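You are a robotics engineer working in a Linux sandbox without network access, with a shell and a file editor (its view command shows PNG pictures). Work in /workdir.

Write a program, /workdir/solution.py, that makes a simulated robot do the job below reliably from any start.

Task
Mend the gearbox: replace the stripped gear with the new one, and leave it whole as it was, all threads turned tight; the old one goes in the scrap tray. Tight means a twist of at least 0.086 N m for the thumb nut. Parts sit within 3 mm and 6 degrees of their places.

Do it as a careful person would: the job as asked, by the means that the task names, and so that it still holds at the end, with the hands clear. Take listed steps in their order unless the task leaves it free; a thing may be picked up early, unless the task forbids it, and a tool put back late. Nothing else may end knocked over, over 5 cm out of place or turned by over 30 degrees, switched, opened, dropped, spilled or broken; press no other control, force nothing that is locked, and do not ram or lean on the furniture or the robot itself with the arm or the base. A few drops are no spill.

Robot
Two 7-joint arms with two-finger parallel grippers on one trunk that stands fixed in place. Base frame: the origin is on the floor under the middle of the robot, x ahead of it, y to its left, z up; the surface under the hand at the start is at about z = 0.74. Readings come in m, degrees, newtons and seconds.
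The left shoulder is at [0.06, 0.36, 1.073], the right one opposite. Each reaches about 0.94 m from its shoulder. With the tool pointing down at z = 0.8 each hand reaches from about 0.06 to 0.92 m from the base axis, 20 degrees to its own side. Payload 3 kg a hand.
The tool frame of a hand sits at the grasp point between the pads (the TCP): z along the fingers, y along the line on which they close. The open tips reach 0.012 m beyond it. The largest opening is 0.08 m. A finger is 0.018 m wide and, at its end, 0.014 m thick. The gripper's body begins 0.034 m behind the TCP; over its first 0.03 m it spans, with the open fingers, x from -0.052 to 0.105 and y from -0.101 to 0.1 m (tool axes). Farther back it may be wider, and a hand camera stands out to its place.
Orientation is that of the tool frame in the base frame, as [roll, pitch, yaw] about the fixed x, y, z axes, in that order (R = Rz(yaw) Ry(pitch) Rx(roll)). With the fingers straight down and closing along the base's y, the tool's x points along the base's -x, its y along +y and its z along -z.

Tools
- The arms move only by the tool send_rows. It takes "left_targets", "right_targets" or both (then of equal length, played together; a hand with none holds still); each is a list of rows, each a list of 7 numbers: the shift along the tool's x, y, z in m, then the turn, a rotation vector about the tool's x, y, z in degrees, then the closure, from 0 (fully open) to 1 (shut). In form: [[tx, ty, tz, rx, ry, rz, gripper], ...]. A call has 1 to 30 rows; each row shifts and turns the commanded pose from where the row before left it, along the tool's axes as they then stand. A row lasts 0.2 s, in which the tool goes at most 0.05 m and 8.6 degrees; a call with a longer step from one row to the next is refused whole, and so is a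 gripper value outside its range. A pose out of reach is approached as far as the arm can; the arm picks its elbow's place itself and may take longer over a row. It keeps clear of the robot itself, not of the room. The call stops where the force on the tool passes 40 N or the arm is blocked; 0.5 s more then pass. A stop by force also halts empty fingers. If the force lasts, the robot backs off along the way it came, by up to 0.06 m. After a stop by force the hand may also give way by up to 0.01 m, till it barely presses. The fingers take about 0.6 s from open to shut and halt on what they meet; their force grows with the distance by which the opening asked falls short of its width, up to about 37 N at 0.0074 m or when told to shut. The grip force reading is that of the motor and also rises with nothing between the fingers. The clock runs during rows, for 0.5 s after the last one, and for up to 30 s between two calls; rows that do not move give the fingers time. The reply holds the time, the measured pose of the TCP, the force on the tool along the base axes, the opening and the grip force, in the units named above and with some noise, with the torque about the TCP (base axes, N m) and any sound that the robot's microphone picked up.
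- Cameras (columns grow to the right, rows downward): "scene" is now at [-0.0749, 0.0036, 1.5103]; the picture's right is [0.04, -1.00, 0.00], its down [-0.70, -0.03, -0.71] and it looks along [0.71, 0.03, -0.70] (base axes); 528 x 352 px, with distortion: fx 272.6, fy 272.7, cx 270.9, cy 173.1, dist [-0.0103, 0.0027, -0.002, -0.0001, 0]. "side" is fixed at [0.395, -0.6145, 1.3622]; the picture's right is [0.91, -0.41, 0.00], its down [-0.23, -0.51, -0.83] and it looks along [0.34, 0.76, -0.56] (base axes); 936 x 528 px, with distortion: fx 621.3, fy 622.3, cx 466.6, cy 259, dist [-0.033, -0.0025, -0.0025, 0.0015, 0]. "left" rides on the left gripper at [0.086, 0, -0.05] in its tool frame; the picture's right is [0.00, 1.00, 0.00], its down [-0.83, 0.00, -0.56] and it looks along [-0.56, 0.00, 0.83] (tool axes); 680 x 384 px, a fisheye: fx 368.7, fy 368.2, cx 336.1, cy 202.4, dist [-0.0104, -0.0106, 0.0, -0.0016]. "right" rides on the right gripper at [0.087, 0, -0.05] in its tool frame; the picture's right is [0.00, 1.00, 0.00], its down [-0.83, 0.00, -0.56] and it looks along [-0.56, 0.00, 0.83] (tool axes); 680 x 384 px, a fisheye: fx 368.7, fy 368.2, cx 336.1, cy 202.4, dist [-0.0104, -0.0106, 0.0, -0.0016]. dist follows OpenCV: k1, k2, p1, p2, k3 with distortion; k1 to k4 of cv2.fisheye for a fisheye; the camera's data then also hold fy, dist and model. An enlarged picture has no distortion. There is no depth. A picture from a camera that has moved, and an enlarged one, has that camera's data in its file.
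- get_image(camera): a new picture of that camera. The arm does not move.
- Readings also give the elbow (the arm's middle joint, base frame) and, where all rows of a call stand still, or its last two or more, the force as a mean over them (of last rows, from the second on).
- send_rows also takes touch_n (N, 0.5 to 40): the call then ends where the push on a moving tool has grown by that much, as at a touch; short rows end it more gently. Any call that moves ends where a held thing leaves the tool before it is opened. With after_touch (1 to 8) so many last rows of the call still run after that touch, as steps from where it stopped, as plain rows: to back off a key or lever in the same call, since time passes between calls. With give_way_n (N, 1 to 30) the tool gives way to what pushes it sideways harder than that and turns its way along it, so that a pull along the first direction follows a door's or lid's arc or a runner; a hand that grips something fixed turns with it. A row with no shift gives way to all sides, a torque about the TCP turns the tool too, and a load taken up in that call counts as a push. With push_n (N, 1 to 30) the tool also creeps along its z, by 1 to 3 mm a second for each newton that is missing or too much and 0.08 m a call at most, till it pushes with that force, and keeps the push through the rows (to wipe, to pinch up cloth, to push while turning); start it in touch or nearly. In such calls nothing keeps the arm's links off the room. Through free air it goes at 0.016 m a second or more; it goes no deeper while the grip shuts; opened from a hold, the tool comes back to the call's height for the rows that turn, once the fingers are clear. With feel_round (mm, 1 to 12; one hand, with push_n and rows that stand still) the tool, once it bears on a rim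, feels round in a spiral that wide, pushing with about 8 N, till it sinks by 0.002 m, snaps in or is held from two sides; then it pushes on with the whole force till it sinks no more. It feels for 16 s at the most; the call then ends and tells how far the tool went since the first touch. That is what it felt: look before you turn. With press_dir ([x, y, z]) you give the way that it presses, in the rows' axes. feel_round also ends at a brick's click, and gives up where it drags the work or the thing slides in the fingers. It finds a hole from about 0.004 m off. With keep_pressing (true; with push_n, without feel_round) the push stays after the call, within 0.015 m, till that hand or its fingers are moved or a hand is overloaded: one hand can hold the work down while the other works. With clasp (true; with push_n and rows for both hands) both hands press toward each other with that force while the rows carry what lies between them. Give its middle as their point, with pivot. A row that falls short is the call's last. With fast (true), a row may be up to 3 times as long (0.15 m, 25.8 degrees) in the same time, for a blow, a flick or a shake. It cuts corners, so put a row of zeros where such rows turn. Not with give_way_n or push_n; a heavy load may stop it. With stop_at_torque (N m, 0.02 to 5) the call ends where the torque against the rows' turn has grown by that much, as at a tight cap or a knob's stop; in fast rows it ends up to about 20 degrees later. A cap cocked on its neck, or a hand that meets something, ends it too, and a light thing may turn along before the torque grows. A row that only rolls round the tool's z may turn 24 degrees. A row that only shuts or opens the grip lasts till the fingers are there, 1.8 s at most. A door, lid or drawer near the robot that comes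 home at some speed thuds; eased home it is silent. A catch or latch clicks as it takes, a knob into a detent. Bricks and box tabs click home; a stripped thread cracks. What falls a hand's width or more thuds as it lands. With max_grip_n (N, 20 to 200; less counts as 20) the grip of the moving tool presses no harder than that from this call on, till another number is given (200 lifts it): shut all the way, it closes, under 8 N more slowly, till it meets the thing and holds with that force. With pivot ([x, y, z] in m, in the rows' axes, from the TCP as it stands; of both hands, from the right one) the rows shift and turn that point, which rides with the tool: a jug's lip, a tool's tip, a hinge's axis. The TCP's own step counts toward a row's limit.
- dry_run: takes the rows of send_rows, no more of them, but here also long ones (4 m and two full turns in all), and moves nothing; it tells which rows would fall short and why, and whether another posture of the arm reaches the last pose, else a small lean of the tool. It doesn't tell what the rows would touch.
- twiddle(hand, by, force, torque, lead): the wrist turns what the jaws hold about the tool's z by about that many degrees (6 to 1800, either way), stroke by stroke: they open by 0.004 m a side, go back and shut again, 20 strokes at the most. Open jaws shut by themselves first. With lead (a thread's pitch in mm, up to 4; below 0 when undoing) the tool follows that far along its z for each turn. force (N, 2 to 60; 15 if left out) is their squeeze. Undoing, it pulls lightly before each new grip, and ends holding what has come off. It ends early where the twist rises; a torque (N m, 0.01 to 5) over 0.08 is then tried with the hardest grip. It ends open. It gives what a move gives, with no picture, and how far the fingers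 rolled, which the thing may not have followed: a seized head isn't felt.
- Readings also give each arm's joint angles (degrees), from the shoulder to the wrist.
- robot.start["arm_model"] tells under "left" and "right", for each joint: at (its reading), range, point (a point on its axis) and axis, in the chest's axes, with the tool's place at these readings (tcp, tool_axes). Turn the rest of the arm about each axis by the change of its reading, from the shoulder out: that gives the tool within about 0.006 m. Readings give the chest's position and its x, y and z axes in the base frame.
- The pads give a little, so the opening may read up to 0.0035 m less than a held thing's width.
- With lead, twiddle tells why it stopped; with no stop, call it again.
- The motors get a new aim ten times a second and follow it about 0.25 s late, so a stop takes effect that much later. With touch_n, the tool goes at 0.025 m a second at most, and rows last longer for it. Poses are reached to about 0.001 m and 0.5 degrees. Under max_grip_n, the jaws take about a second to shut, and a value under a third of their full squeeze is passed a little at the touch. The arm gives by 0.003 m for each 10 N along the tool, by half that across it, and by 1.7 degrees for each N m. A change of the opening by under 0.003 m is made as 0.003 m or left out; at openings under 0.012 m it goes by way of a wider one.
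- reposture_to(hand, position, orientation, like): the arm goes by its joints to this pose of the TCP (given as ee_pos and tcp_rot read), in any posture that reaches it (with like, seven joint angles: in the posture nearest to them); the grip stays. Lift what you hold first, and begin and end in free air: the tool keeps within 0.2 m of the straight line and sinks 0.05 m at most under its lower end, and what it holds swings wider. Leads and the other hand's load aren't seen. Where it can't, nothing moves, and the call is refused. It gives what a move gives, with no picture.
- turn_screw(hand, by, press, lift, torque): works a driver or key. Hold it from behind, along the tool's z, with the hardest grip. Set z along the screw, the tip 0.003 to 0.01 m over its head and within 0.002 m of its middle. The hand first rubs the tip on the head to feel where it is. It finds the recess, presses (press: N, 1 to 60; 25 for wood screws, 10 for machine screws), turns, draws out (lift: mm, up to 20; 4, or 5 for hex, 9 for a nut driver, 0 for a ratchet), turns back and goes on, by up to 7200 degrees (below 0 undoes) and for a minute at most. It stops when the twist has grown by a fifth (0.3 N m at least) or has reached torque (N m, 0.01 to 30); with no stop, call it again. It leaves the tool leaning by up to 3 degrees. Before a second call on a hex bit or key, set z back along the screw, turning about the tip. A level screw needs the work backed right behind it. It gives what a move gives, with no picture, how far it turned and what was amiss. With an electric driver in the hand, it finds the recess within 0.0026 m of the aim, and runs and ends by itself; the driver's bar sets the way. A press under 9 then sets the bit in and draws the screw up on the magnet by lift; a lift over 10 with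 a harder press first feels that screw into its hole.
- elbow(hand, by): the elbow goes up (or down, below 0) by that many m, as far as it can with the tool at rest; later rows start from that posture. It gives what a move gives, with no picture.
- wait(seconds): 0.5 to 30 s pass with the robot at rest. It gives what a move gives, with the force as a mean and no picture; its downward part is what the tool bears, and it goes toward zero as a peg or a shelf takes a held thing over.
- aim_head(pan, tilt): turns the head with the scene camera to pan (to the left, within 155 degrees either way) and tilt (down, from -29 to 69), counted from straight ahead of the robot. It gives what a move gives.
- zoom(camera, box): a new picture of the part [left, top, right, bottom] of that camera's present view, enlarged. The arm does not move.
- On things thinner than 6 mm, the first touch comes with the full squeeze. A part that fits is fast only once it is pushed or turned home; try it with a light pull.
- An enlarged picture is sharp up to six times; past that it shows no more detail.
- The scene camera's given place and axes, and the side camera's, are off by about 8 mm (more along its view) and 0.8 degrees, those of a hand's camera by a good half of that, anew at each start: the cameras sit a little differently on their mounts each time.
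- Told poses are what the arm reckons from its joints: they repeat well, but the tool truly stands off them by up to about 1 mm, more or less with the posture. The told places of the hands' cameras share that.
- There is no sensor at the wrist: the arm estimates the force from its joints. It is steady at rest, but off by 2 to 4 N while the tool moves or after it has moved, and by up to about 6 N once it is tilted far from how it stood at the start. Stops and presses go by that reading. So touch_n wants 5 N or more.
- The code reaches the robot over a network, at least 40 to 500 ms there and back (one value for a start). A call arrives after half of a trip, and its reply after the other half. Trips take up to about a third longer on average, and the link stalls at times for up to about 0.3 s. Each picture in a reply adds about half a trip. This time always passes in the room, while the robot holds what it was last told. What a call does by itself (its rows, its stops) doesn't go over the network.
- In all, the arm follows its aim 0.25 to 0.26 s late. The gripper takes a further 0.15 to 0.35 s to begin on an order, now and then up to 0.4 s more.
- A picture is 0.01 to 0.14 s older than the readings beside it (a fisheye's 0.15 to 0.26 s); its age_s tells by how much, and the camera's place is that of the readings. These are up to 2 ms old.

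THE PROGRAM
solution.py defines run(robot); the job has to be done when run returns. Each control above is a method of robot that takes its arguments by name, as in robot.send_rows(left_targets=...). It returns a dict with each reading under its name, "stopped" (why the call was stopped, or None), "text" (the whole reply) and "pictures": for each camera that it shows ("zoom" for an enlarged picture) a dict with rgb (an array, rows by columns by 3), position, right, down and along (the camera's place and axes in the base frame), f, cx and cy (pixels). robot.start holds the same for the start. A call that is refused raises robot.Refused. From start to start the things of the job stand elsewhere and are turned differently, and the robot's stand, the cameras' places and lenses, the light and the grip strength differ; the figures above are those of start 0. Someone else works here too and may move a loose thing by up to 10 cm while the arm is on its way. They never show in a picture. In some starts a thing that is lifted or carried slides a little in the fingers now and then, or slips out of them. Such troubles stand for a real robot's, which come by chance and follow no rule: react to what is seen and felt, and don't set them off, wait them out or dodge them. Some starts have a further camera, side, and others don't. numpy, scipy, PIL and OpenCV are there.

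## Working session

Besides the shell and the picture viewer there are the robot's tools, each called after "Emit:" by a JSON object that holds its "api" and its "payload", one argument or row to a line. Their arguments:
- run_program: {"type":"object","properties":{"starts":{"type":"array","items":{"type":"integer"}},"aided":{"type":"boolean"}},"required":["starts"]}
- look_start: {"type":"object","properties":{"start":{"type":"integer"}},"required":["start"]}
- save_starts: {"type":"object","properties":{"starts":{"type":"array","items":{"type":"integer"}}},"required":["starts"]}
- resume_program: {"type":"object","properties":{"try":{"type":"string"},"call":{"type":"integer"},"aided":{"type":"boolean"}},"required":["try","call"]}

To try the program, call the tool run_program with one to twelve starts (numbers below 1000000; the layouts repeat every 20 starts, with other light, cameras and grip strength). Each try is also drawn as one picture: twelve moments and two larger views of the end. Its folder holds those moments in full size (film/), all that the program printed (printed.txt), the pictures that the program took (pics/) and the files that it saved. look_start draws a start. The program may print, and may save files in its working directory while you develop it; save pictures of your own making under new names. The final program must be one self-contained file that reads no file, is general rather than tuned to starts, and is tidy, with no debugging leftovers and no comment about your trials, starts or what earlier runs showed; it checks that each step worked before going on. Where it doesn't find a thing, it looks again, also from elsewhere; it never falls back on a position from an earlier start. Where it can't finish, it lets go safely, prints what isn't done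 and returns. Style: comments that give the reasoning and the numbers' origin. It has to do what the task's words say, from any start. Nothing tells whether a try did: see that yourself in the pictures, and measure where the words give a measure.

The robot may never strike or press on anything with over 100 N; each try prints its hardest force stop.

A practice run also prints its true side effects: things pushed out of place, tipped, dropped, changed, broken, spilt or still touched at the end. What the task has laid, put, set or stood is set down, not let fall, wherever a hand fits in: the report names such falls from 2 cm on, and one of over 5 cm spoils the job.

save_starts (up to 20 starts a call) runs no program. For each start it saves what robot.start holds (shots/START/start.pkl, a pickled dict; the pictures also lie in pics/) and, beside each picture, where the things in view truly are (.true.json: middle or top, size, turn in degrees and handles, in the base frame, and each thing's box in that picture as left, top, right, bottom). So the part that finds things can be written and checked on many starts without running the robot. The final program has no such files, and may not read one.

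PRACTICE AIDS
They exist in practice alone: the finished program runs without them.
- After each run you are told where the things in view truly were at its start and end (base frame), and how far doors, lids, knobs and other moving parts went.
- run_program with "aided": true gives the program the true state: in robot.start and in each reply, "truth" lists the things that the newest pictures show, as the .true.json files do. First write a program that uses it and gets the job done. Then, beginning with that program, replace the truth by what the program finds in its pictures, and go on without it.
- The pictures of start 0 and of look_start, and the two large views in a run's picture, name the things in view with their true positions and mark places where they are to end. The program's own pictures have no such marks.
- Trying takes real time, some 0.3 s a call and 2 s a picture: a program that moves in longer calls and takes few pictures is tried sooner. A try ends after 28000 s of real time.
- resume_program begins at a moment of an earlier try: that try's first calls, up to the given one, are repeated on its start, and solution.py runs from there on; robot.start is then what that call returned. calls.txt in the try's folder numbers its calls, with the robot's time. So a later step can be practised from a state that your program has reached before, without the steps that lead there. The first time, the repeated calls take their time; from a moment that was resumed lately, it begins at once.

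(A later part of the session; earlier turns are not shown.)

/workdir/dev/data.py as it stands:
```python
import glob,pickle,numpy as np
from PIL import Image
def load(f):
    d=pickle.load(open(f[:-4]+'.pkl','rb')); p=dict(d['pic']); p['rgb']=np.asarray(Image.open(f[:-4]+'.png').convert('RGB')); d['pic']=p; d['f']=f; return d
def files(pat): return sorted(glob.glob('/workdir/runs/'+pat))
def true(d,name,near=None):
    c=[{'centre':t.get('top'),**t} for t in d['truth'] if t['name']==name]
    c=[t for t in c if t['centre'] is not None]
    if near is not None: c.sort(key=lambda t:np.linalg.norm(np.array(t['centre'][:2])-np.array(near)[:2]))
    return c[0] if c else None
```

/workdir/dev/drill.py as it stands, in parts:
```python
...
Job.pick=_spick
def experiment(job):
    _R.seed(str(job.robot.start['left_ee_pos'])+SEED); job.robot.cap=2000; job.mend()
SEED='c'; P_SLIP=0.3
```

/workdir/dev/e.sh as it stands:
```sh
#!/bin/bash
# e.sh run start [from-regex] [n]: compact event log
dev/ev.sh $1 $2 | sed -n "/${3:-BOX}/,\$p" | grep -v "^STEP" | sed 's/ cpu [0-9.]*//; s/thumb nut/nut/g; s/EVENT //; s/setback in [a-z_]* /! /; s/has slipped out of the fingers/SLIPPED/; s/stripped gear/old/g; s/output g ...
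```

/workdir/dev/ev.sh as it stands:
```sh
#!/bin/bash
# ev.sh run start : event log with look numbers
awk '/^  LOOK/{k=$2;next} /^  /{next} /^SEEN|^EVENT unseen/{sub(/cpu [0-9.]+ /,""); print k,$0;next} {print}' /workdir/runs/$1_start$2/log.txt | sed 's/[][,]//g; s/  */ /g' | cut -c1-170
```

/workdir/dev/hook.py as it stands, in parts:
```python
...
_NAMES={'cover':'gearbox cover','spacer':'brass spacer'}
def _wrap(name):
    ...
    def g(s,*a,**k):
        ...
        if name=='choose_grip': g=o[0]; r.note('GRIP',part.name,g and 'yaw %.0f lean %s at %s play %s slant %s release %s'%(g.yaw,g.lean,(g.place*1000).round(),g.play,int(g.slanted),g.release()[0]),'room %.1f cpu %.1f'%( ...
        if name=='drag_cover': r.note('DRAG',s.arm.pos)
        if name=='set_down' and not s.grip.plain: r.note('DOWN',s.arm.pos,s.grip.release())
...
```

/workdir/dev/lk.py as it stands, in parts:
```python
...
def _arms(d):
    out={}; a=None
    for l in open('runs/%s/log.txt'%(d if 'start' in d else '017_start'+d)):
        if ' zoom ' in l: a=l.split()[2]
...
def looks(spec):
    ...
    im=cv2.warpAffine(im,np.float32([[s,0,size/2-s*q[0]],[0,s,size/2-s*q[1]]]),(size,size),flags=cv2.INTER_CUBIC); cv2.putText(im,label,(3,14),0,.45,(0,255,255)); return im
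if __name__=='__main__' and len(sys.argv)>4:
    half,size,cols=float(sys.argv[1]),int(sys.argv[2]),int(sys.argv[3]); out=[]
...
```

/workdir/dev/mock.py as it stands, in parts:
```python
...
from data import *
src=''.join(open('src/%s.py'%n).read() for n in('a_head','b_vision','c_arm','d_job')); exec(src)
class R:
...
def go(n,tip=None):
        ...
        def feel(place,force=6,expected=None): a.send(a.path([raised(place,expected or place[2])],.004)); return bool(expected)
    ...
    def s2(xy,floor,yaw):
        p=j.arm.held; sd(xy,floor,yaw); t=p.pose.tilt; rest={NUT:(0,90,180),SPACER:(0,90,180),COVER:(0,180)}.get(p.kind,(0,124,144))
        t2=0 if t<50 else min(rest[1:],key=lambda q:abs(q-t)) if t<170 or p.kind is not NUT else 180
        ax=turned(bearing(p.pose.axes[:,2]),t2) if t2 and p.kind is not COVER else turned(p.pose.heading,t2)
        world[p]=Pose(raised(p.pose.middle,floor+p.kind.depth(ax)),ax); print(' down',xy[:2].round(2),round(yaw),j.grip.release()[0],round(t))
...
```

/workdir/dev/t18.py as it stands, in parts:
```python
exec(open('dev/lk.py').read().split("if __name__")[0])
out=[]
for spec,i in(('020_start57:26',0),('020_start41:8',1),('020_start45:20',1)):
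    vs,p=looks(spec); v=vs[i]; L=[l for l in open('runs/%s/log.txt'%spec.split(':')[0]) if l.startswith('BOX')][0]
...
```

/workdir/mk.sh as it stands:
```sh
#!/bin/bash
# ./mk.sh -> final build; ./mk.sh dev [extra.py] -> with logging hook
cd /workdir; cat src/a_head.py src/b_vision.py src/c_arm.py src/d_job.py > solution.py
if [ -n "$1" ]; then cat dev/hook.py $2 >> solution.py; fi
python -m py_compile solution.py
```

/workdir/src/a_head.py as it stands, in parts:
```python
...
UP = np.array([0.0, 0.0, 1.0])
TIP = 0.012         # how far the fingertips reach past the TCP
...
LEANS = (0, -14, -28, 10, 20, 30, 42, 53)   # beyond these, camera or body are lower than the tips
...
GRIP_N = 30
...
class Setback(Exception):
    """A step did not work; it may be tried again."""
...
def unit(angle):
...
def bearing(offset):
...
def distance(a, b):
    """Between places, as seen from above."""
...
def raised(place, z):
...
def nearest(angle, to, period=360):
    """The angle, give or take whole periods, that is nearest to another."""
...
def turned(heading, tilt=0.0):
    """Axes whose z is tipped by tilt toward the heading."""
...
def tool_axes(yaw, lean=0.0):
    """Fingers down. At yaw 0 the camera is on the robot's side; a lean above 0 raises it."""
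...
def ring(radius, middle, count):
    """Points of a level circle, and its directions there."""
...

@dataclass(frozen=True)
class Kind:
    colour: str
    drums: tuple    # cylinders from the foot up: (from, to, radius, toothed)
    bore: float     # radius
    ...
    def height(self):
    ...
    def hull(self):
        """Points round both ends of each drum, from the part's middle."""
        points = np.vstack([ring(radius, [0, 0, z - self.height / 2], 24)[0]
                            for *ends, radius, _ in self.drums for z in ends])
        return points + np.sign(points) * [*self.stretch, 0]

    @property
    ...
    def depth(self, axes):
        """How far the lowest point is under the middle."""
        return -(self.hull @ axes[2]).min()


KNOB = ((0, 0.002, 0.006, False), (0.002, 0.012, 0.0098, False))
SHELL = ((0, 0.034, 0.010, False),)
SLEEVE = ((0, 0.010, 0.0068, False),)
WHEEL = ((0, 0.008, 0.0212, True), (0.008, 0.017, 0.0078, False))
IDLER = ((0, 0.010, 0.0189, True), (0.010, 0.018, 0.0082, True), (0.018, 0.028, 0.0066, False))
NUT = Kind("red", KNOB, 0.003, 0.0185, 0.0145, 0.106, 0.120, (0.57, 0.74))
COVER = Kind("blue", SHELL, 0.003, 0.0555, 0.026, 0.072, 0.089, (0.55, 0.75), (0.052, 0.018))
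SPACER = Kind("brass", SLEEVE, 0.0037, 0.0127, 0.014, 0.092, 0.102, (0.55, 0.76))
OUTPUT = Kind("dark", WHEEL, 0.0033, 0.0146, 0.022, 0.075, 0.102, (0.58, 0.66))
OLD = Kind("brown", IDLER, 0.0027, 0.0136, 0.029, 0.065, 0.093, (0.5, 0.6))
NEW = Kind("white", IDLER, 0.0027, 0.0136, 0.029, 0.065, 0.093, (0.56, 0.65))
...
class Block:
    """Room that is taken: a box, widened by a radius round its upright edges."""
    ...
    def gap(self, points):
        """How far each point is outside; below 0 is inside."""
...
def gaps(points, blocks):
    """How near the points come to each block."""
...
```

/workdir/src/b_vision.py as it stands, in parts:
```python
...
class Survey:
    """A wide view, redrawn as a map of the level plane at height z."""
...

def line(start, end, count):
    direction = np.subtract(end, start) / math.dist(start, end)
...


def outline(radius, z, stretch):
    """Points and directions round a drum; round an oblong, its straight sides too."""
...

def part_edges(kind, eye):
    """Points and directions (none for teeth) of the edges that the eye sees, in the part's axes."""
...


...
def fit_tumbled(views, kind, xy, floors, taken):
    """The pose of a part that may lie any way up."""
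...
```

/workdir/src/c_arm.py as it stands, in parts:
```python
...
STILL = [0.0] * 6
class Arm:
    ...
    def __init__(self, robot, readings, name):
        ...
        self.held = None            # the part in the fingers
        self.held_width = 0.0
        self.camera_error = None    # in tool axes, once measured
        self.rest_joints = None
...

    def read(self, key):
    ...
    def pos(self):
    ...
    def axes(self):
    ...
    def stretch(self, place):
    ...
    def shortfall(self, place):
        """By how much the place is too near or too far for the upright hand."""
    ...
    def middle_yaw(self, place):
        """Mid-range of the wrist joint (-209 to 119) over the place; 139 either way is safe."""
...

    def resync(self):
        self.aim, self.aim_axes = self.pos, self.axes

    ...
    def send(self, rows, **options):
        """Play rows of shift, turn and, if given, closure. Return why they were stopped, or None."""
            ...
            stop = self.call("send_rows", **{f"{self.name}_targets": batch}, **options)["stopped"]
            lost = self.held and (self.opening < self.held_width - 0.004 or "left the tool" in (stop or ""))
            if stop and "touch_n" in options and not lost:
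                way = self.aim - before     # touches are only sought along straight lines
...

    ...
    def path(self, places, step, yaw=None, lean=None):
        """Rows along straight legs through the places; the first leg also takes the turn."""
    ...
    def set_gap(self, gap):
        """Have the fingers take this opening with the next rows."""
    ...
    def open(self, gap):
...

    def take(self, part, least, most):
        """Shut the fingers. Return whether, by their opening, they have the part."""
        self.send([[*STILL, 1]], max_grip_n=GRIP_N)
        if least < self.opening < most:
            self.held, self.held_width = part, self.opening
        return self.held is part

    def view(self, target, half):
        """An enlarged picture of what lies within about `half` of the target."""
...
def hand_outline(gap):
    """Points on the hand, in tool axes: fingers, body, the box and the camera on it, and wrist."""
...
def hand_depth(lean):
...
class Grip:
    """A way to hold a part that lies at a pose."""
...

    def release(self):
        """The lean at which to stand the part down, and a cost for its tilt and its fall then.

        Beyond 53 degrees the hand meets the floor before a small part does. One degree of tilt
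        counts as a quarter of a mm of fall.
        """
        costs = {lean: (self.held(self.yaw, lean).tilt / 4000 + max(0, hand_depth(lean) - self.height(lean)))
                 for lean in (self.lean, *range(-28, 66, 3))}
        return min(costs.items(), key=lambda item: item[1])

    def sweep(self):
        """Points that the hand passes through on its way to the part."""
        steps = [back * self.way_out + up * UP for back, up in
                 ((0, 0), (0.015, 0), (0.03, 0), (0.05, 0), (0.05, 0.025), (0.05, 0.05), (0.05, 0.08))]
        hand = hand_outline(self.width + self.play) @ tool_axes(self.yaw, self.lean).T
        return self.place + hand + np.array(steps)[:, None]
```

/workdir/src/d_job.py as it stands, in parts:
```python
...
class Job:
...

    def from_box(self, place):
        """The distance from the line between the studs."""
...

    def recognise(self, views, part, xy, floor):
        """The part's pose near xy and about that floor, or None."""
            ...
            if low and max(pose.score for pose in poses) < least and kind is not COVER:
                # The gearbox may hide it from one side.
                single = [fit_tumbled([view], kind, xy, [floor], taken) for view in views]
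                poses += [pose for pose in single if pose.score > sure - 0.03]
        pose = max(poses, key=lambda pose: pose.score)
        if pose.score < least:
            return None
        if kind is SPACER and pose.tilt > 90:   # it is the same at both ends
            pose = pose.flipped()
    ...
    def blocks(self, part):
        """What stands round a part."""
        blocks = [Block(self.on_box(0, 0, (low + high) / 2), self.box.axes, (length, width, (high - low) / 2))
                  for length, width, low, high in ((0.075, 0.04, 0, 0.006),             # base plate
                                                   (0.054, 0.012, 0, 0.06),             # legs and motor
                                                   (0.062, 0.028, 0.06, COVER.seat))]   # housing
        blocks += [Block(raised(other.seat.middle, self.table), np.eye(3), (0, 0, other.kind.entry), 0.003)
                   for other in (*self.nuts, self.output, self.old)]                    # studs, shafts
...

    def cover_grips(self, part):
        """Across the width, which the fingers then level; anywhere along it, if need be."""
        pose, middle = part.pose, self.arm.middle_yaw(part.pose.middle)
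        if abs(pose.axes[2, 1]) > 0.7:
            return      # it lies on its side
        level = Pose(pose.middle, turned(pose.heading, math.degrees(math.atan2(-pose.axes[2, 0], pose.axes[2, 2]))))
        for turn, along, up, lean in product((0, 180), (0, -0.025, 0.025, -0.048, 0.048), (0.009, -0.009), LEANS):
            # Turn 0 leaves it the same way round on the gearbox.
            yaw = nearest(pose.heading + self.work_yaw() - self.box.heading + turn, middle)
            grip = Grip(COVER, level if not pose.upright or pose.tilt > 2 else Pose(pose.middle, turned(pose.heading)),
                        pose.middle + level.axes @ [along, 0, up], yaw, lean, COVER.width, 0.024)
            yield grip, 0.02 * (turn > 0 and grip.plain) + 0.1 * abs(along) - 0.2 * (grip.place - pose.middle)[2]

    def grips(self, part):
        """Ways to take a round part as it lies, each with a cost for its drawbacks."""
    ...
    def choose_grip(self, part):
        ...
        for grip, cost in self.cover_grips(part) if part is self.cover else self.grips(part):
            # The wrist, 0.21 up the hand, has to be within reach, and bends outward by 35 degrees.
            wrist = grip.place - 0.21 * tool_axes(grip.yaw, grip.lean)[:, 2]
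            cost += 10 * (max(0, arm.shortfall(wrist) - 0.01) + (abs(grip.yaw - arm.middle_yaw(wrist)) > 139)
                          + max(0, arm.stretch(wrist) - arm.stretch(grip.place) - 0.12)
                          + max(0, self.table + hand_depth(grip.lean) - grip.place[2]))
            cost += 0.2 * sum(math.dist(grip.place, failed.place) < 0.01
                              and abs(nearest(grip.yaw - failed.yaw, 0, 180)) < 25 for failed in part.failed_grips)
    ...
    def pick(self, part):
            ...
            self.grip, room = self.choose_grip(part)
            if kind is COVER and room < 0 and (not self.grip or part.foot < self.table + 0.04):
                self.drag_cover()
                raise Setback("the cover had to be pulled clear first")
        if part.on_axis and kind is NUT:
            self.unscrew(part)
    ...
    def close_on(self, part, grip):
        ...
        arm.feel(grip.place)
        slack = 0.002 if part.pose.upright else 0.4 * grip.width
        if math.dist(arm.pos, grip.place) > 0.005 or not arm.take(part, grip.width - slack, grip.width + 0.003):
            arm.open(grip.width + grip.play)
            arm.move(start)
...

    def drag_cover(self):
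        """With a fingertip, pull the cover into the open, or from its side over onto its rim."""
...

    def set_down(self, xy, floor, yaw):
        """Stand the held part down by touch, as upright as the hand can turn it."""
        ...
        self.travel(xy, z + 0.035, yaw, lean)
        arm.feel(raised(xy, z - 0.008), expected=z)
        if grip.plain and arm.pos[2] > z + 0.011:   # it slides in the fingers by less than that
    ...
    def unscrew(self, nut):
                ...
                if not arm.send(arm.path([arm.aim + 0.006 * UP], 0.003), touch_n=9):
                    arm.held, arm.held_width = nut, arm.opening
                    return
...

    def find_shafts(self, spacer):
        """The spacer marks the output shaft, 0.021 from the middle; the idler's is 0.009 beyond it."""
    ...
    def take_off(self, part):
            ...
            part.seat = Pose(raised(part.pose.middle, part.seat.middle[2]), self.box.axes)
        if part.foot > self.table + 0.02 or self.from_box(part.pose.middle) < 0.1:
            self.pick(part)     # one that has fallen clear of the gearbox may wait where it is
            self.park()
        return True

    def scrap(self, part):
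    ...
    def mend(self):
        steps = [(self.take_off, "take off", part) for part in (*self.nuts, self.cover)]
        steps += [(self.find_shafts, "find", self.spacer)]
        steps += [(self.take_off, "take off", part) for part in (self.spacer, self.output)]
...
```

View /workdir/m.png

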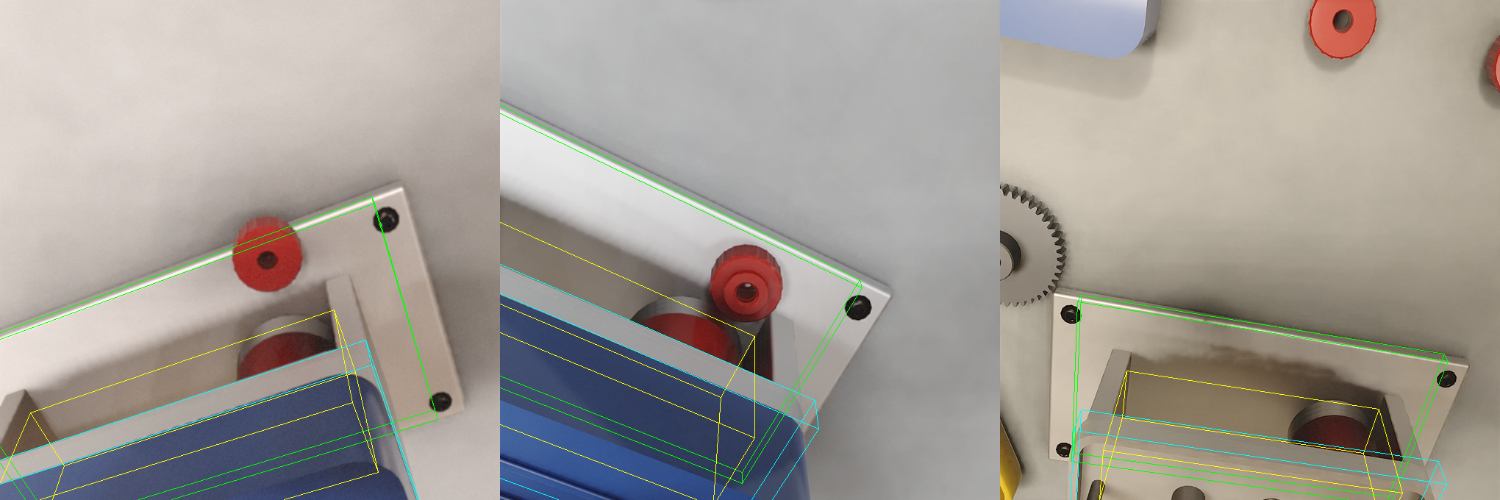

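```bash
cd /workdir && cat > dev/t19.py <<'EOF'
exec(open('dev/lk.py').read().split("if __name__")[0])
for spec,i,off,pts in(('020_start57:26',0,0,[(403,187,6),(464,411,6),(327,280,6),(348,274,6),(367,340,64),(367,340,68),(285,316,25)]),('020_start41:8',1,500,[(891,294,6),(772,310,6),(794,320,6)]),('020_start45:20',1,1000,[(1055,289,6),(1468,359,6),(1112,351,6),(1131,351,6),(1385,393,6),(1403,398,6)])):
    vs,p=looks(spec); v=vs[i]; L=[l for l in open('runs/%s/log.txt'%spec.split(':')[0]) if l.startswith('BOX')][0]
    c=np.array(eval(L[4:L.index(']')+1]))/1000; c[2]=p['table']; A=turned(90); s=v.rgb.shape[0]/500
    for u,w,z in pts:
        d=np.linalg.solve(v.matrix,[(u-off)*s,w*s,1]); P=v.eye+d*(c[2]+z/1000-v.eye[2])/d[2]; print(spec,(u,w),((P-c)@A*1000).round(1))
EOF
python dev/t19.py; python - <<'EOF'
import json,glob
f=sorted(glob.glob('/workdir/shots/5/*.true.json')+glob.glob('/workdir/shots/5/pics/*.true.json'))[0]
d=json.load(open(f)); d=d if isinstance(d,list) else d.get('things',d)
for t in d:
    if 'gearbox' in t['name'] or 'motor' in t['name']: print({k:v for k,v in t.items() if k!='box'})
EOF
```

```text
020_start57:26 (403, 187) [83.8 41.7  6. ]
020_start57:26 (464, 411) [ 84.1 -39.6   6. ]
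020_start57:26 (327, 280) [55.  22.3  6. ]
020_start57:26 (348, 274) [61.6 21.9  6. ]
020_start57:26 (367, 340) [62.5 30.1 64. ]
020_start57:26 (367, 340) [62.6 32.4 68. ]
020_start57:26 (285, 316) [41.4 24.5 25. ]
020_start41:8 (891, 294) [83.4 42.1  6. ]
020_start41:8 (772, 310) [54.6 22.1  6. ]
020_start41:8 (794, 320) [62.  22.1  6. ]
020_start45:20 (1055, 289) [-83.8  43.7   6. ]
020_start45:20 (1468, 359) [82.8 42.4  6. ]
020_start45:20 (1112, 351) [-60.6  20.4   6. ]
020_start45:20 (1131, 351) [-53.   21.8   6. ]
020_start45:20 (1385, 393) [54.2 20.6  6. ]
020_start45:20 (1403, 398) [62.4 19.5  6. ]
{'name': 'gearbox cover', 'centre': [0.592, 0.054, 0.829], 'size': [0.124, 0.056, 0.034], 'yaw': -90.0, 'tilt': 0, 'foot_top_z': [0.812, 0.846]}
{'name': 'gearbox leaflet', 'centre': [0.821, 0.143, 0.873], 'size': [0.42, 0.193, 0.265], 'yaw': -93.0, 'tilt': 0, 'foot_top_z': [0.74, 1.005]}
```

```bash
cd /workdir && cp -r src src_v2 && python - <<'EOF'
import re
def sub(f,a,b):
    s=open(f).read(); assert s.count(a)==1,(f,a,s.count(a)); open(f,'w').write(s.replace(a,b))
A,B,C,D=('src/%s.py'%n for n in('a_head','b_vision','c_arm','d_job'))
# hull from outline; settling
s=open(B).read(); i,j=s.index('def line('),s.index('def part_edges('); helpers=s[i:j]; open(B,'w').write(s[:i]+s[j:])
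sub(A,'@dataclass(frozen=True)\nclass Kind:',helpers+'@dataclass(frozen=True)\nclass Kind:')
sub(A,'''        points = np.vstack([ring(radius, [0, 0, z - self.height / 2], 24)[0]
                            for *ends, radius, _ in self.drums for z in ends])
        return points + np.sign(points) * [*self.stretch, 0]
''','''        return np.vstack([outline(radius, z - self.height / 2, self.stretch)[0]
                          for *ends, radius, _ in self.drums for z in ends])
''')
sub(A,'''        return -(self.hull @ axes[2]).min()
''','''        return -(self.hull @ axes[2]).min()

    @cached_property
    def depths(self):
        """The same for each whole degree of tilt."""
        return [self.depth(turned(0, tilt)) for tilt in range(181)]

    def settled(self, tilt):
        """The tilt at which the part comes to rest when let go: its middle moves downhill."""
        lower = min(tilt, max(tilt - 1, 0), min(tilt + 1, 180), key=lambda tilt: self.depths[tilt])
        return tilt if lower == tilt else self.settled(lower)
''')
s=open(C).read(); i,j=s.index('    def release(self):'),s.index('    def sweep(self):')
open(C,'w').write(s[:i]+'''    def release(self):
        """The lean at which to let the part go, and a cost for its fall and the tilt that stays.

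        Beyond 53 degrees the hand meets the floor before a small part does. A part that is upside
        down cannot be turned up at one go, and is first stood on its side or end.
        """
        def cost(lean):
            tilt, depths = round(self.held(self.yaw, lean).tilt), self.kind.depths
            rest = self.kind.settled(min(tilt + 8, 180))    # 8 degrees to spare
            return rest / 2000 + abs(depths[tilt] - depths[rest]) + max(0, hand_depth(lean) - self.height(lean))

        lean = min((self.lean, *range(-28, 66, 3)), key=cost)
        return lean, cost(lean)

'''+s[j:])
sub(C,'''    def take(self, part, least, most):
        """Shut the fingers. Return whether, by their opening, they have the part."""
        self.send([[*STILL, 1]], max_grip_n=GRIP_N)
        if least < self.opening < most:
            self.held, self.held_width = part, self.opening
''','''    def take(self, part, least, most):
        """Shut the fingers. Return whether, by their opening, they have the part."""
        self.send([[*STILL, 1]], max_grip_n=GRIP_N)
        if least < self.opening < most:
            self.held = part
''')
sub(C,'''        self.held_width = 0.0
''','')
sub(C,'''            lost = self.held and (self.opening < self.held_width - 0.004 or "left the tool" in (stop or ""))
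''','''            # The pads' give takes up to 0.0035 off the narrowest width at which a part is held.
            lost = self.held and (self.opening < min(self.held.kind.width, self.held.kind.height) - 0.004
                                  or "left the tool" in (stop or ""))
''')
sub(D,'arm.held, arm.held_width = nut, arm.opening','arm.held = nut')
sub(D,'''        slack = 0.002 if part.pose.upright else 0.4 * grip.width
        if math.dist(arm.pos, grip.place) > 0.005 or not arm.take(part, grip.width - slack, grip.width + 0.003):
''','''        least, most = grip.width - 0.002, grip.width
        if not part.pose.upright:   # the fingers may catch it anywhere, even from corner to corner
            least, most = 0.6 * grip.width, np.ptp(part.kind.hull @ part.pose.axes.T @ arm.axes[:, 1])
        if math.dist(arm.pos, grip.place) > 0.005 or not arm.take(part, least, most + 0.003):
''')
s=open(D).read(); i,j=s.index('    def cover_grips('),s.index('    def grips(')
open(D,'w').write(s[:i]+'''    def cover_grips(self, part):
        """Across the width; anywhere along it, if need be."""
        pose, middle = part.pose, self.arm.middle_yaw(part.pose.middle)
        if abs(pose.axes[2, 1]) > 0.7:
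            return      # it lies on its side
        for turn, along, up, lean in product((0, 180), (0, -0.025, 0.025, -0.048, 0.048), (0.009, -0.009), LEANS):
            # Turn 0 leaves it the same way round on the gearbox.
            yaw = nearest(pose.heading + self.work_yaw() - self.box.heading + turn, middle)
            grip = Grip(COVER, pose, pose.middle + pose.axes @ [along, 0, up], yaw, lean, COVER.width, 0.024)
            yield grip, 0.02 * (turn > 0 and grip.plain) + 0.1 * abs(along) - 0.2 * (grip.place - pose.middle)[2]

'''+s[j:])
sub(D,'arm.feel(raised(xy, z - 0.008), expected=z)','arm.feel(raised(xy, z - 0.02), expected=z)')
# frame
sub(D,'''        blocks = [Block(self.on_box(0, 0, (low + high) / 2), self.box.axes, (length, width, (high - low) / 2))
                  for length, width, low, high in ((0.075, 0.04, 0, 0.006),             # base plate
                                                   (0.054, 0.012, 0, 0.06),             # legs and motor
                                                   (0.062, 0.028, 0.06, COVER.seat))]   # housing
''','''        blocks = [self.slab(*sizes) for sizes in FRAME]
''')
sub(D,'''    def from_box(self, place):''','''    def slab(self, along, length, width, low, high):
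        return Block(self.on_box(along, 0, (low + high) / 2), self.box.axes, (length, width, (high - low) / 2))

    def from_box(self, place):''')
sub(A,'''

@dataclass
class Pose:''','''
# The fixed pieces of the gearbox: middle along it, half length, half width, foot and top.
PLATE = (0, 0.084, 0.042, 0, 0.006)
LEGS = [(along, 0.004, 0.022, 0, 0.06) for along in (-0.058, 0.058)]
MOTOR = (0, 0.054, 0.016, 0.02, 0.06)
HOUSING = (0, 0.063, 0.03, 0.06, COVER.seat)


@dataclass
class Pose:''')
sub(D,'for sizes in FRAME]','for sizes in (PLATE, *LEGS, MOTOR, HOUSING)]')
sub(D,'''                # The gearbox may hide it from one side.
                single = [fit_tumbled([view], kind, xy, [floor], taken) for view in views]
                poses += [pose for pose in single if pose.score > sure - 0.03]
        pose = max(poses, key=lambda pose: pose.score)
        if pose.score < least:
            return None
''','''                poses += [self.fit_single(view, kind, xy, taken) for view in views]
        poses = [pose for pose in poses     # none sticks in the table by more than the fit's error
                 if pose.score > least and pose.middle[2] - kind.depth(pose.axes) > self.table - 0.005]
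        if not poses:
            return None
        pose = max(poses, key=lambda pose: pose.score)
''')
sub(D,'''    def recognise(self''','''    def fit_single(self, view, kind, xy, taken):
        """Fit a part that the gearbox hides from the other side: on the table or the base plate."""
        pose = fit_tumbled([view], kind, xy, [self.table], taken)
        if pose.score < kind.doubt[1] - 0.03:
            return Pose(None)
        sight = view.eye - pose.middle
        higher = pose.middle + PLATE[-1] * sight / sight[2]
        if self.slab(*PLATE).gap(raised(higher, self.table + PLATE[-1] / 2)) < 0:
            pose.middle = higher
        return pose

    def recognise(self''')
# drag
sub(D,'''            if kind is COVER and room < 0 and (not self.grip or part.foot < self.table + 0.04):
                self.drag_cover()
                raise Setback("the cover had to be pulled clear first")
''','''            cramped = room < 0.004 * (len(part.failed_grips) - 1)   # a tight grip is worth one try
            if not self.grip or (cramped and part.foot < self.table + 0.04):
                self.drag(part)
                raise Setback(f"the {part.name} had to be pulled clear first")
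''')
s=open(D).read(); i,j=s.index('    def drag_cover('),s.index('    def set_down(')
open(D,'w').write(s[:i]+'''    def drag(self, part):
        """With a fingertip, pull a part into the open, or the cover from its side onto its rim."""
        arm, kind, pose, blocks = self.arm, part.kind, part.pose, self.blocks(part)
        shifts = np.linspace(0, 0.08, 9)[:, None, None]
        edges = pose.middle + kind.hull @ pose.axes.T
        on_side = kind is COVER and abs(pose.axes[2, 1]) > 0.7

        def hindrance(way):
            end = pose.middle + 0.08 * way
            return (np.maximum(-gaps(edges + shifts[1:] * way, blocks), 0).sum() + arm.shortfall(end)
                    - 0.1 * min(self.from_box(end), 0.16) + 0.004 * on_side * (way @ pose.axes[:, 2]))

        way = min((raised(unit(angle), 0) for angle in range(0, 360, 15)), key=hindrance)
        top = raised(pose.middle + 0.15 * kind.radius * way, edges[:, 2].max())

        def place(yaw, lean):   # of the TCP, when the fingertips' lowest edge is on the part
            return top - tool_axes(yaw, lean) @ [-0.009 * np.sign(lean), 0, TIP]

        def drawback(angles):
            hand = place(*angles) + hand_outline(0) @ tool_axes(*angles).T
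            return (self.strain(place(*angles), *angles) + 0.00001 * abs(angles[1])
                    - min(gaps(hand + shifts * way, blocks).min(), 0.015))

        angles = min(product(arm.middle_yaw(top) + np.arange(-135, 136, 15), LEANS), key=drawback)
        over = place(*angles) + 0.008 * UP
        arm.set_gap(0)
        self.travel(over + 0.08 * way, self.ceiling, *angles)
        arm.feel(over + 0.08 * way, 12)     # in by the way out, which is known to be free
        arm.feel(over, 12)
        arm.feel(raised(arm.aim, self.table + hand_depth(angles[1])))
        arm.send(arm.path([arm.aim + 0.08 * way], 0.005), push_n=6, press_dir=(-arm.aim_axes[2]).tolist())
        part.pose, part.fallen, part.failed_grips = Pose(arm.pos, pose.axes), True, []

'''+s[j:])
sub(D,'''            # The wrist, 0.21 up the hand, has to be within reach, and bends outward by 35 degrees.
            wrist = grip.place - 0.21 * tool_axes(grip.yaw, grip.lean)[:, 2]
            cost += 10 * (max(0, arm.shortfall(wrist) - 0.01) + (abs(grip.yaw - arm.middle_yaw(wrist)) > 139)
                          + max(0, arm.stretch(wrist) - arm.stretch(grip.place) - 0.12)
                          + max(0, self.table + hand_depth(grip.lean) - grip.place[2]))
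''','''            cost += 10 * (arm.strain(grip.place, grip.yaw, grip.lean)
                          + max(0, self.table + hand_depth(grip.lean) - grip.place[2]))
''')
sub(D,'self.strain(place','arm.strain(place')
sub(C,'''    def resync(self):''','''    def strain(self, place, yaw, lean):
        """By how much a pose is beyond the wrist, 0.21 up the hand, which bends outward by 35."""
        wrist = place - 0.21 * tool_axes(yaw, lean)[:, 2]
        return (max(0, self.shortfall(wrist) - 0.01) + (abs(yaw - self.middle_yaw(wrist)) > 139)
                + max(0, self.stretch(wrist) - self.stretch(place) - 0.12))

    def resync(self):''')
sub(D,'''        if part.foot > self.table + 0.02 or self.from_box(part.pose.middle) < 0.1:
            self.pick(part)     # one that has fallen clear of the gearbox may wait where it is
            self.park()
        return True
''','''        # A part that has fallen clear may wait where it is, but the cover could hide another.
        if part.foot > self.table + 0.02 or self.from_box(part.pose.middle) < 0.1 or part is self.cover:
            self.pick(part)
            self.park()
        return not part.fallen
''')
sub(D,'''    def find_shafts(self, spacer):''','''    def find_spare(self, part):
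        """Once its place is known, the new gear is not taken for the output gear, which is as grey."""
        self.locate(part, self.box.middle)
        return True

    def find_shafts(self, spacer):''')
sub(D,'''        steps = [(self.take_off, "take off", part) for part in (*self.nuts, self.cover)]
''','''        steps = [(self.find_spare, "find", self.new)]
        steps += [(self.take_off, "take off", part) for part in (*self.nuts, self.cover)]
''')
EOF
sed -i "s/drag_cover/drag/g" dev/hook.py dev/mock.py; sed -i 's/def d2(): r.w=0; dr(); a=j.arm.pos; print(. drag.,(a-world\[j.cover\].middle).round(3)); world\[j.cover\]=Pose(raised(a,.757),turned(world\[j.cover\].heading))/def d2(p): r.w=0; dr(p); a=j.arm.pos; print(" drag",np.round(j.arm.aim_angles()),(a-world[p].middle).round(3)); world[p]=Pose(raised(a,.74+p.kind.height\/2),turned(world[p].heading))/' dev/mock.py; grep -n "def d2" dev/mock.py | cut -c1-80; grep -n "held_width" src/*.py dev/*.py | cut -c1-100
```

```text
49:    def d2(p): r.w=0; dr(p); a=j.arm.pos; print(" drag",np.round(j.arm.aim_an
```

```bash
cd /workdir
cat > dev/mkres.py <<'EOF'
# mkres.py RUN START "put_on:cover,put_on:nut0" -> dev/res.py, an experiment for resume_program (aided)
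import sys,re
run,start,steps=sys.argv[1:4]
L=[l for l in open('runs/%s_start%s/log.txt'%(run,start)) if l.startswith('BOX')][0]
N=[float(x) for x in re.findall(r'-?\d+\.?\d*(?:e-?\d+)?',L.replace('tray None','tray 0.3 0.6 0'))]
open('dev/res.py','w').write('''
def experiment(job):
    N=%r; r=job.robot
    job.box=Pose(np.array(N[0:3])/1000,turned(N[3])); job.table=N[6]; job.head_error=np.array(N[7:10]); job.tray=np.array(N[10:13])
    job.leaflet=Pose(np.array(N[13:16])/1000,turned(N[16]))
    for a,e in zip(job.arms,(N[19:22],N[22:25])): a.camera_error=np.array(e); a.closure=1-a.opening/.08
    job.arm=min(job.arms,key=lambda a:abs(a.pos[1])); job.robot.cap=r.start['time_s']+700
    job.survey=Survey(next(job.head_views()),job.table+.008); job.survey.candidates=lambda kind:[]
    T={}
    for t in r.truth:
        if 'centre' in t: T.setdefault(t['name'],[]).append(t)
    for part,along in zip(job.parts,(-.053,.053,0,-.021,-.021,.009,.009)):
        job.mark_seat(part,job.on_box(along*np.sign(job.box.axes[1,0]),0,0)); t=T.get(_NAMES.get(part.name,part.name),[])
        if t: t.sort(key=lambda q:distance(q['centre'],part.seat.middle)); t=t.pop(0); part.pose=Pose(np.array(t['centre']),turned(t['yaw']))
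    P={'nut0':job.nuts[0],'nut1':job.nuts[1],'cover':job.cover,'spacer':job.spacer,'out':job.output,'old':job.old,'new':job.new}
    for s in %r:
        f,p,*xy=s.split(':'); p=P[p]
        if xy: p.pose=Pose(np.array([float(v) for v in xy]),turned(90))
        job.persist(getattr(job,f),p)
    job.retire(); print('DONE')
'''%(N,steps.split(',')))
print(L,N)
EOF
grep -n "^STEP\|^EVENT" runs/020_start41/log.txt | head -8; grep -c . runs/020_start41/calls.txt; sed -n '60,75p' runs/020_start41/calls.txt | cut -c1-100; python dev/mkres.py 020 41 take_off:nut1:.564:-.053:.746,put_on:nut1; dev/e.sh 020 41 BOX 8
cat > /tmp/m1.py <<'EOF'
exec(open('dev/mock.py').read().split("if __name__")[0])
go(15,('thumb nut',[-.1,0],20,180)); go(5,('cover',[-.15,0],20,180)); go(1,('output gear',[-.05,-.095],20,144)); go(1,('spacer',[-.015,0],20,0))
EOF
timeout 550 python /tmp/m1.py 2>&1 | cut -c1-200 | grep -v "^ pick [a-z ]* \(left\|right\) -\?[0-9]* 0 0.02[14] False \[ *-\?0. *-\?0. *0.0[0-9]* *\]; down [^a-z]* 0 0$"
```

```text
34:STEP take_off thumb nut t 45.0 call 26
57:EVENT setback in take_off the thumb nut has slipped out of the fingers
60:STEP take_off thumb nut t 131.8 call 48
67:EVENT unseen thumb nut right at [442. -96.] 0.74  cpu 1.5 TRUE [0.558, -0.057, 0.752] y64 tilt 180
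88:EVENT setback in take_off the fingers missed the thumb nut
91:STEP take_off thumb nut t 177.2 call 72
107:EVENT setback in take_off the fingers missed the thumb nut
110:STEP take_off thumb nut t 211.5 call 87
224
60 147.5 s send_rows
61 147.6 s zoom
62 150.1 s send_rows
63 150.2 s zoom
64 160.0 s send_rows
65 165.9 s send_rows
66 169.1 s send_rows
67 170.2 s send_rows
68 171.4 s send_rows
69 172.4 s send_rows
70 174.9 s wait
71 176.1 s send_rows
72 177.2 s send_rows
73 179.7 s send_rows
74 180.5 s send_rows
75 180.6 s zoom
BOX [592.3, -96.4, 852.0] h-90 t0 s0.00 table 0.7404000000000001 head [ 0.009 -0.005  0.   ] tray [ 0.63177943 -0.25994184  0.748     ] leaflet [771.3, -115.2, 740.0] h-6 t0 s0.00 [array([-0.0004,  0.0018,  0.0029]), array([-0.0034, -0.0011,  0.0032])]
 [592.3, -96.4, 852.0, -90.0, 0.0, 0.0, 0.7404000000000001, 0.009, -0.005, 0.0, 0.63177943, -0.25994184, 0.748, 771.3, -115.2, 740.0, -6.0, 0.0, 0.0, -0.0004, 0.0018, 0.0029, -0.0034, -0.0011, 0.0032]
BOX 592 -96.4 852 h-90 t0 s0.00 table 0.7404000000000001 head 0.009 -0.005 0 tray 0.63177943 -0.25994184 0.748 leaflet 7
k004 nut right 592 -43.5 852 h0 t0 s0.92 T 0.592 -0.043 0.852 y-90 t0
STRESS slip nut out d 0.033
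! the nut SLIPPED
k005 unseen nut right at 442 -96 0.74 T 0.558 -0.057 0.752 y64 t180
k007 nut right 560 -55.0 746 h-180 t176 s0.90 T 0.558 -0.057 0.752 y64 t180
GRIP nut yaw 181 lean 53 at 538 -56 756 release -28 room 3.6
! the fingers missed the nut
 down [0.49 0.05] -90 0 0
 down [ 0.49 -0.01] -90 0 0
 pick new gear left -70 0 0.021 False [0.    0.    0.015]; pick output gear left -106 0 0.021 False [0.    0.    0.013]; pick spacer left -104 0 0.021 False [0.    0.    0.009]; pick cover left -90 0 
 pick thumb nut left -231 -28 0.021 False [ 0.003 -0.003  0.007]; down [ 0.47 -0.14] -231 35 27
 pick thumb nut left -111 0 0.021 False [0.    0.    0.008]; pick thumb nut left -17 -14 0.021 False [ 0.002 -0.001  0.009]; down [0.45 0.02] -221 53 113
 pick thumb nut left -221 -28 0.021 False [ 0.003 -0.003  0.007]; down [0.45 0.02] -221 35 27
 pick thumb nut left -101 0 0.021 False [0.    0.    0.008];The gearbox is mended.
calls 336
 down [0.44 0.05] -90 0 0
 down [ 0.44 -0.01] -90 0 0
 pick new gear left -11 10 0.021 False [0.    0.    0.016]; down [ 0.33 -0.12] -241 10 0
 pick new gear left -121 0 0.021 False [0.    0.    0.015]; pick output gear left -108 0 0.021 False [0.    0.    0.013]; pick spacer left -107 0 0.021 False [0.    0.    0.009]; pick cover left 20 -2
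 pick cover left -234 -28 0.024 False [0.    0.    0.009]; down [ 0.42 -0.15] -234 62 90
 pick cover left -234 -28 0.024 False [0.    0.    0.009]; down [ 0.42 -0.15] -234 62 90
 pick cover left -234 -28 0.024 False [0.    0.    0.009]; down [ 0.42 -0.15] -234 62 90
 pick cover left -234 -28 0.024 False [0.    0.    0.009]; down [ 0.42 -0.15] -234 62 90
 pick cover left -234 -28 0.024 False [0.    0.    0.009]; down [ 0.42 -0.15] -234 62 90
 pick cover left -234 -28 0.024 False [0.    0.    0.009]; down [ 0.42 -0.15] -234 62 90
 pick cover left -234 -28 0.024 False [0.    0.    0.009]; down [ 0.42 -0.15] -234 62 90
 pick cover left -234 -28 0.024 False [0.    0.    0.009]; down [ 0.42 -0.15] -234 62 90
 pick cover left -234 -28 0.024 False [0.    0.    0.009]; down [ 0.42 -0.15] -234 62 90
 pick cover left -234 -28 0.024 False [0.    0.    0.009]; down [ 0.42 -0.15] -234 62 90
 pick cover left -234 -28 0.024 False [0.    0.    0.009]; down [ 0.42 -0.15] -234 62 90
Stopped: gave up on the cover. Not done: put on the cover, put on the thumb nut, put on the thumb nut, check on the stripped gear
calls 389
 down [ 0.44 -0.1 ] 90 0 0
 down [ 0.44 -0.16] 90 0 0
 pick new gear right 106 0 0.021 False [0.    0.    0.015]; pick output gear right 20 -28 0.021 False [-0.003 -0.001  0.004]; down [0.35 0.2 ] 243 8 180
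 pick output gear right 214 -28 0.021 False [-0.002 -0.001  0.004]; down [0.35 0.2 ] 243 56 60
 pick output gear right 243 -28 0.021 False [-0.002 -0.003  0.003]; down [0.35 0.2 ] 243 53 43
 pick output gear right 123 0 0.021 False [0.    0.    0.013]; pick spacer right 80 0 0.021 False [0.    0.    0.009]; pick cover right 90 0 0.024 False [0.    0.    0.009]; pick thumb nut right 95 0 
calls 318
 down [ 0.44 -0.1 ] 90 0 0
 down [ 0.44 -0.16] 90 0 0
 pick new gear right 106 0 0.021 False [0.    0.    0.015]; pick output gear right 72 0 0.021 False [0.    0.    0.013]; drag [177.  42.] [-0.082  0.     0.01 ]
Setback: the spacer had to be pulled clear first.
 pick spacer right 16 0 0.021 False [0.    0.    0.009]; pick cover right 90 0 0.024 False [0.    0.    0.009]; pick thumb nut right 95 0 0.021 False [0.    0.    0.008]; pick thumb nut right 88 0 0.0
calls 289
```

```bash
cd /workdir && python - <<'EOF'
def sub(f,a,b):
    s=open(f).read(); assert s.count(a)==1,(f,a,s.count(a)); open(f,'w').write(s.replace(a,b))
A,B,C,D=('src/%s.py'%n for n in('a_head','b_vision','c_arm','d_job'))
s=open(A).read(); i,j=s.index('    @cached_property\n    def depths'),s.index('KNOB = ')
open(A,'w').write(s[:i]+'''    @cached_property
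    def balance(self):
        """The centre of mass over the floor, for each whole degree of tilt."""
        masses = [(high - low) * radius ** 2 for low, high, radius, _ in self.drums]
        centre = np.average([(low + high - self.height) / 2 for low, high, *_ in self.drums], weights=masses)
        return [self.depth(turned(0, tilt)) + centre * unit(tilt)[0] for tilt in range(181)]

    def settled(self, tilt):
        """The tilt at which the part comes to rest when it is let go: it rolls downhill."""
        lower = min(tilt, max(tilt - 1, 0), min(tilt + 1, 180), key=lambda tilt: self.balance[tilt])
        return tilt if lower == tilt else self.settled(lower)


'''+s[j:])
sub(C,'''            tilt, depths = round(self.held(self.yaw, lean).tilt), self.kind.depths
''','''            tilt, balance = round(self.held(self.yaw, lean).tilt), self.kind.balance
''')
sub(C,'''            return rest / 2000 + abs(depths[tilt] - depths[rest]) + max(0, hand_depth(lean) - self.height(lean))
''','''            fall = abs(balance[tilt] - balance[rest]) + max(0, hand_depth(lean) - self.height(lean))
            return fall + rest / 2000
''')
s=open('dev/mock.py').read()
a=s.index("; rest={NUT"); b=s.index("        ax=turned(bearing(p.pose")
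s=s[:a]+"; t2=p.kind.settled(round(t))\n"+s[b:]
s=s.replace("if t2 and p.kind is not COVER else turned(p.pose.heading,t2)","if t2 else turned(p.pose.heading)")
open('dev/mock.py','w').write(s)
EOF
cat > /tmp/m1.py <<'EOF'
exec(open('dev/mock.py').read().split("if __name__")[0])
for k in (NUT,SPACER,OUTPUT,NEW,COVER): v=[k.settled(t) for t in range(181)]; print(k.colour,[(t,v[t]) for t in range(181) if t==0 or v[t]!=v[t-1]])
go(15,('thumb nut',[-.1,0],20,180)); go(5,('cover',[-.15,0],20,180)); go(1,('output gear',[-.05,-.095],20,144));  go(1,('output gear',[-.15,-.095],20,180)); go(1,('spacer',[-.15,0],20,90))
EOF
timeout 550 python /tmp/m1.py 2>&1 | tr ';' '\n' | grep -v "^ pick [a-z ]* \(left\|right\) -\?[0-9]* 0 0.02[14] False \[ *-\?0. *-\?0. *0.0[0-9]* *\]" | grep -v "^ down .* 0 0$" | cut -c1-100
```

```text
red [(0, 0), (65, 90), (120, 180)]
brass [(0, 0), (54, 90), (127, 180)]
dark [(0, 0), (77, 90), (98, 180)]
white [(0, 0), (68, 90), (97, 124), (163, 180)]
blue [(0, 0), (75, 90), (106, 180)]
 pick thumb nut left -17 -14 0.021 False [ 0.002 -0.001  0.009]
 down [ 0.47 -0.14] -231 56 110
 pick thumb nut left -231 -28 0.021 False [ 0.003 -0.003  0.007]
 down [ 0.47 -0.14] -231 35 27
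 pick thumb nut left -17 -14 0.021 False [ 0.002 -0.001  0.009]
 down [0.45 0.02] -221 56 110
 pick thumb nut left -221 -28 0.021 False [ 0.003 -0.003  0.007]
 down [0.45 0.02] -221 35 27
The gearbox is mended.
calls 336
 pick new gear left -11 10 0.021 False [0.    0.    0.016]
 down [ 0.33 -0.12] -241 10 0
 pick cover left 20 -28 0.024 False [0.    0.    0.009]
 down [ 0.42 -0.15] -234 62 90
 pick cover left -234 -28 0.024 False [ 0.005 -0.007  0.048]
 down [ 0.42 -0.15] -234 62 0
The gearbox is mended.
calls 331
 pick output gear right 200 10 0.021 False [0.002 0.001 0.005]
 down [0.35 0.2 ] 243 65 89
 pick output gear right 243 -28 0.021 False [-0.    -0.    -0.002]
 down [0.35 0.2 ] 243 53 9
The gearbox is mended.
calls 303
 pick output gear right -51 -28 0.021 False [-0.005  0.006  0.008]
 down [0.35 0.2 ] 243 65 87
 pick output gear right 243 -28 0.021 False [-0.    -0.    -0.002]
 down [0.35 0.2 ] 243 53 9
The gearbox is mended.
calls 304
 pick spacer right 200 0 0.021 False [0.005 0.002 0.007]
 down [0.35 0.2 ] 243 53 37
The gearbox is mended.
calls 289
```

```bash
cd /workdir && python dev/mkres.py 020 41 take_off:nut1:.560:-.055:.746,put_on:nut1 >/dev/null; ./mk.sh dev && python dev/smoke.py | tail -n 3; ./mk.sh dev dev/res.py; sed -n '44,50p' runs/020_start41/calls.txt; grep -n "^STEP take_off cover\|^STEP take_off spacer" runs/020_start47/log.txt; grep "^STEP put_on cover" runs/020_start52/log.txt | head -3
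```

```text
SEEN stripped gear left at [ 629. -104.] 0.744 [628.7, -104.4, 758.0] h-90 t0 s0.90 cpu 0.3 
The gearbox is mended.
398 log lines
44 120.5 s send_rows
45 126.3 s send_rows
46 128.8 s wait
47 130.3 s send_rows
48 131.8 s send_rows
49 134.5 s send_rows
50 135.2 s send_rows
149:STEP take_off cover t 317.9 call 122
167:STEP take_off cover t 346.9 call 136
189:STEP take_off spacer t 366.5 call 151
207:STEP take_off spacer t 393.3 call 165
STEP put_on cover t 783.6 call 302
STEP put_on cover t 817.3 call 316
STEP put_on cover t 850.2 call 335
```

Emit:
{"api": "resume_program", "payload": {
  "try": "020_start41",
  "call": 48,
  "aided": true
}}

```text
start 41: the program ran to its end; ended at 142 s after 5 calls; force stops 0; side effects: none; picture: runs/021_start41/film.png
truly, at the start (base frame, m): new gear middle [0.526, 0.13, 0.754], turned 110.0 degrees; gearbox cover middle [0.592, -0.096, 0.829], turned -90.0 degrees; thumb nut middle [0.592, -0.043, 0.852], turned -90.0 degrees; thumb nut middle [0.592, -0.149, 0.852], turned -90.0 degrees; scrap tray top [0.627, -0.259, 0.744], turned 92.0 degrees; scrap tray middle [0.627, -0.259, 0.751], turned -88.0 degrees; inner ring middle [0.58, -0.406, 0.753], turned -90.0 degrees; spot lamp middle [0.492, 0.39, 0.765], turned -90.0 degrees; model jerry can middle [0.559, 0.394, 0.772], turned -90.0 degrees; rear rim half middle [0.58, -0.499, 0.773], turned -90.0 degrees; spot lamp middle [0.492, 0.44, 0.765], turned -90.0 degrees
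truly, at the end (base frame, m): new gear middle [0.526, 0.13, 0.754], turned 110.0 degrees; gearbox cover middle [0.592, -0.096, 0.829], turned -90.0 degrees; thumb nut middle [0.558, -0.057, 0.752], turned 64.0 degrees; thumb nut middle [0.592, -0.149, 0.852], turned -90.0 degrees; scrap tray top [0.627, -0.259, 0.744], turned 92.0 degrees; scrap tray middle [0.627, -0.259, 0.751], turned -88.0 degrees; gearbox leaflet middle [0.871, -0.157, 0.873], turned -96.0 degrees; inner ring middle [0.58, -0.406, 0.753], turned -90.0 degrees; spot lamp middle [0.492, 0.49, 0.765], turned -90.0 degrees; model jerry can middle [0.559, 0.53, 0.772], turned -90.0 degrees; spot lamp middle [0.492, 0.44, 0.765], turned -90.0 degrees; model jerry can middle [0.559, 0.462, 0.772], turned -90.0 degrees; spot lamp middle [0.492, 0.39, 0.765], turned -90.0 degrees
CRASH KeyError('right')
```

```bash
cd /workdir && python - <<'EOF'
s=open('dev/mkres.py').read()
s=s.replace("    N=%r; r=job.robot\n","    N=%r; r=job.robot; r.start=dict(r.start); r.start['pictures']={h:r.get_image(camera=h)['pictures'][h] for h in('left','right')}\n")
open('dev/mkres.py','w').write(s)
EOF
python dev/mkres.py 020 41 take_off:nut1:.560:-.055:.746,put_on:nut1 >/dev/null; ./mk.sh dev dev/res.py
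```

```text
(no output)
```

Emit:
{"api": "resume_program", "payload": {
  "try": "020_start41",
  "call": 48,
  "aided": true
}}

```text
start 41: the program ran to its end; ended at 516 s after 147 calls; force stops 0; side effects: none; picture: runs/022_start41/film.png
truly, at the start (base frame, m): new gear middle [0.526, 0.13, 0.754], turned 110.0 degrees; gearbox cover middle [0.592, -0.096, 0.829], turned -90.0 degrees; thumb nut middle [0.592, -0.043, 0.852], turned -90.0 degrees; thumb nut middle [0.592, -0.149, 0.852], turned -90.0 degrees; scrap tray top [0.627, -0.259, 0.744], turned 92.0 degrees; scrap tray middle [0.627, -0.259, 0.751], turned -88.0 degrees; inner ring middle [0.58, -0.406, 0.753], turned -90.0 degrees; spot lamp middle [0.492, 0.39, 0.765], turned -90.0 degrees; model jerry can middle [0.559, 0.394, 0.772], turned -90.0 degrees; rear rim half middle [0.58, -0.499, 0.773], turned -90.0 degrees; spot lamp middle [0.492, 0.44, 0.765], turned -90.0 degrees
truly, at the end (base frame, m): new gear middle [0.526, 0.13, 0.754], turned 110.0 degrees; gearbox cover middle [0.592, -0.096, 0.829], turned -90.0 degrees; thumb nut middle [0.592, -0.043, 0.852], turned -50.0 degrees; thumb nut middle [0.592, -0.149, 0.852], turned -90.0 degrees; scrap tray top [0.627, -0.259, 0.744], turned 92.0 degrees; spot lamp middle [0.492, 0.49, 0.765], turned -90.0 degrees; model jerry can middle [0.559, 0.53, 0.772], turned -90.0 degrees; spot lamp middle [0.492, 0.44, 0.765], turned -90.0 degrees; model jerry can middle [0.559, 0.462, 0.772], turned -90.0 degrees; spot lamp middle [0.492, 0.39, 0.765], turned -90.0 degrees
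Setback: the fingers missed the thumb nut.
Setback: the fingers missed the thumb nut.
Setback: the thumb nut had to be pulled clear first.
DONE
```

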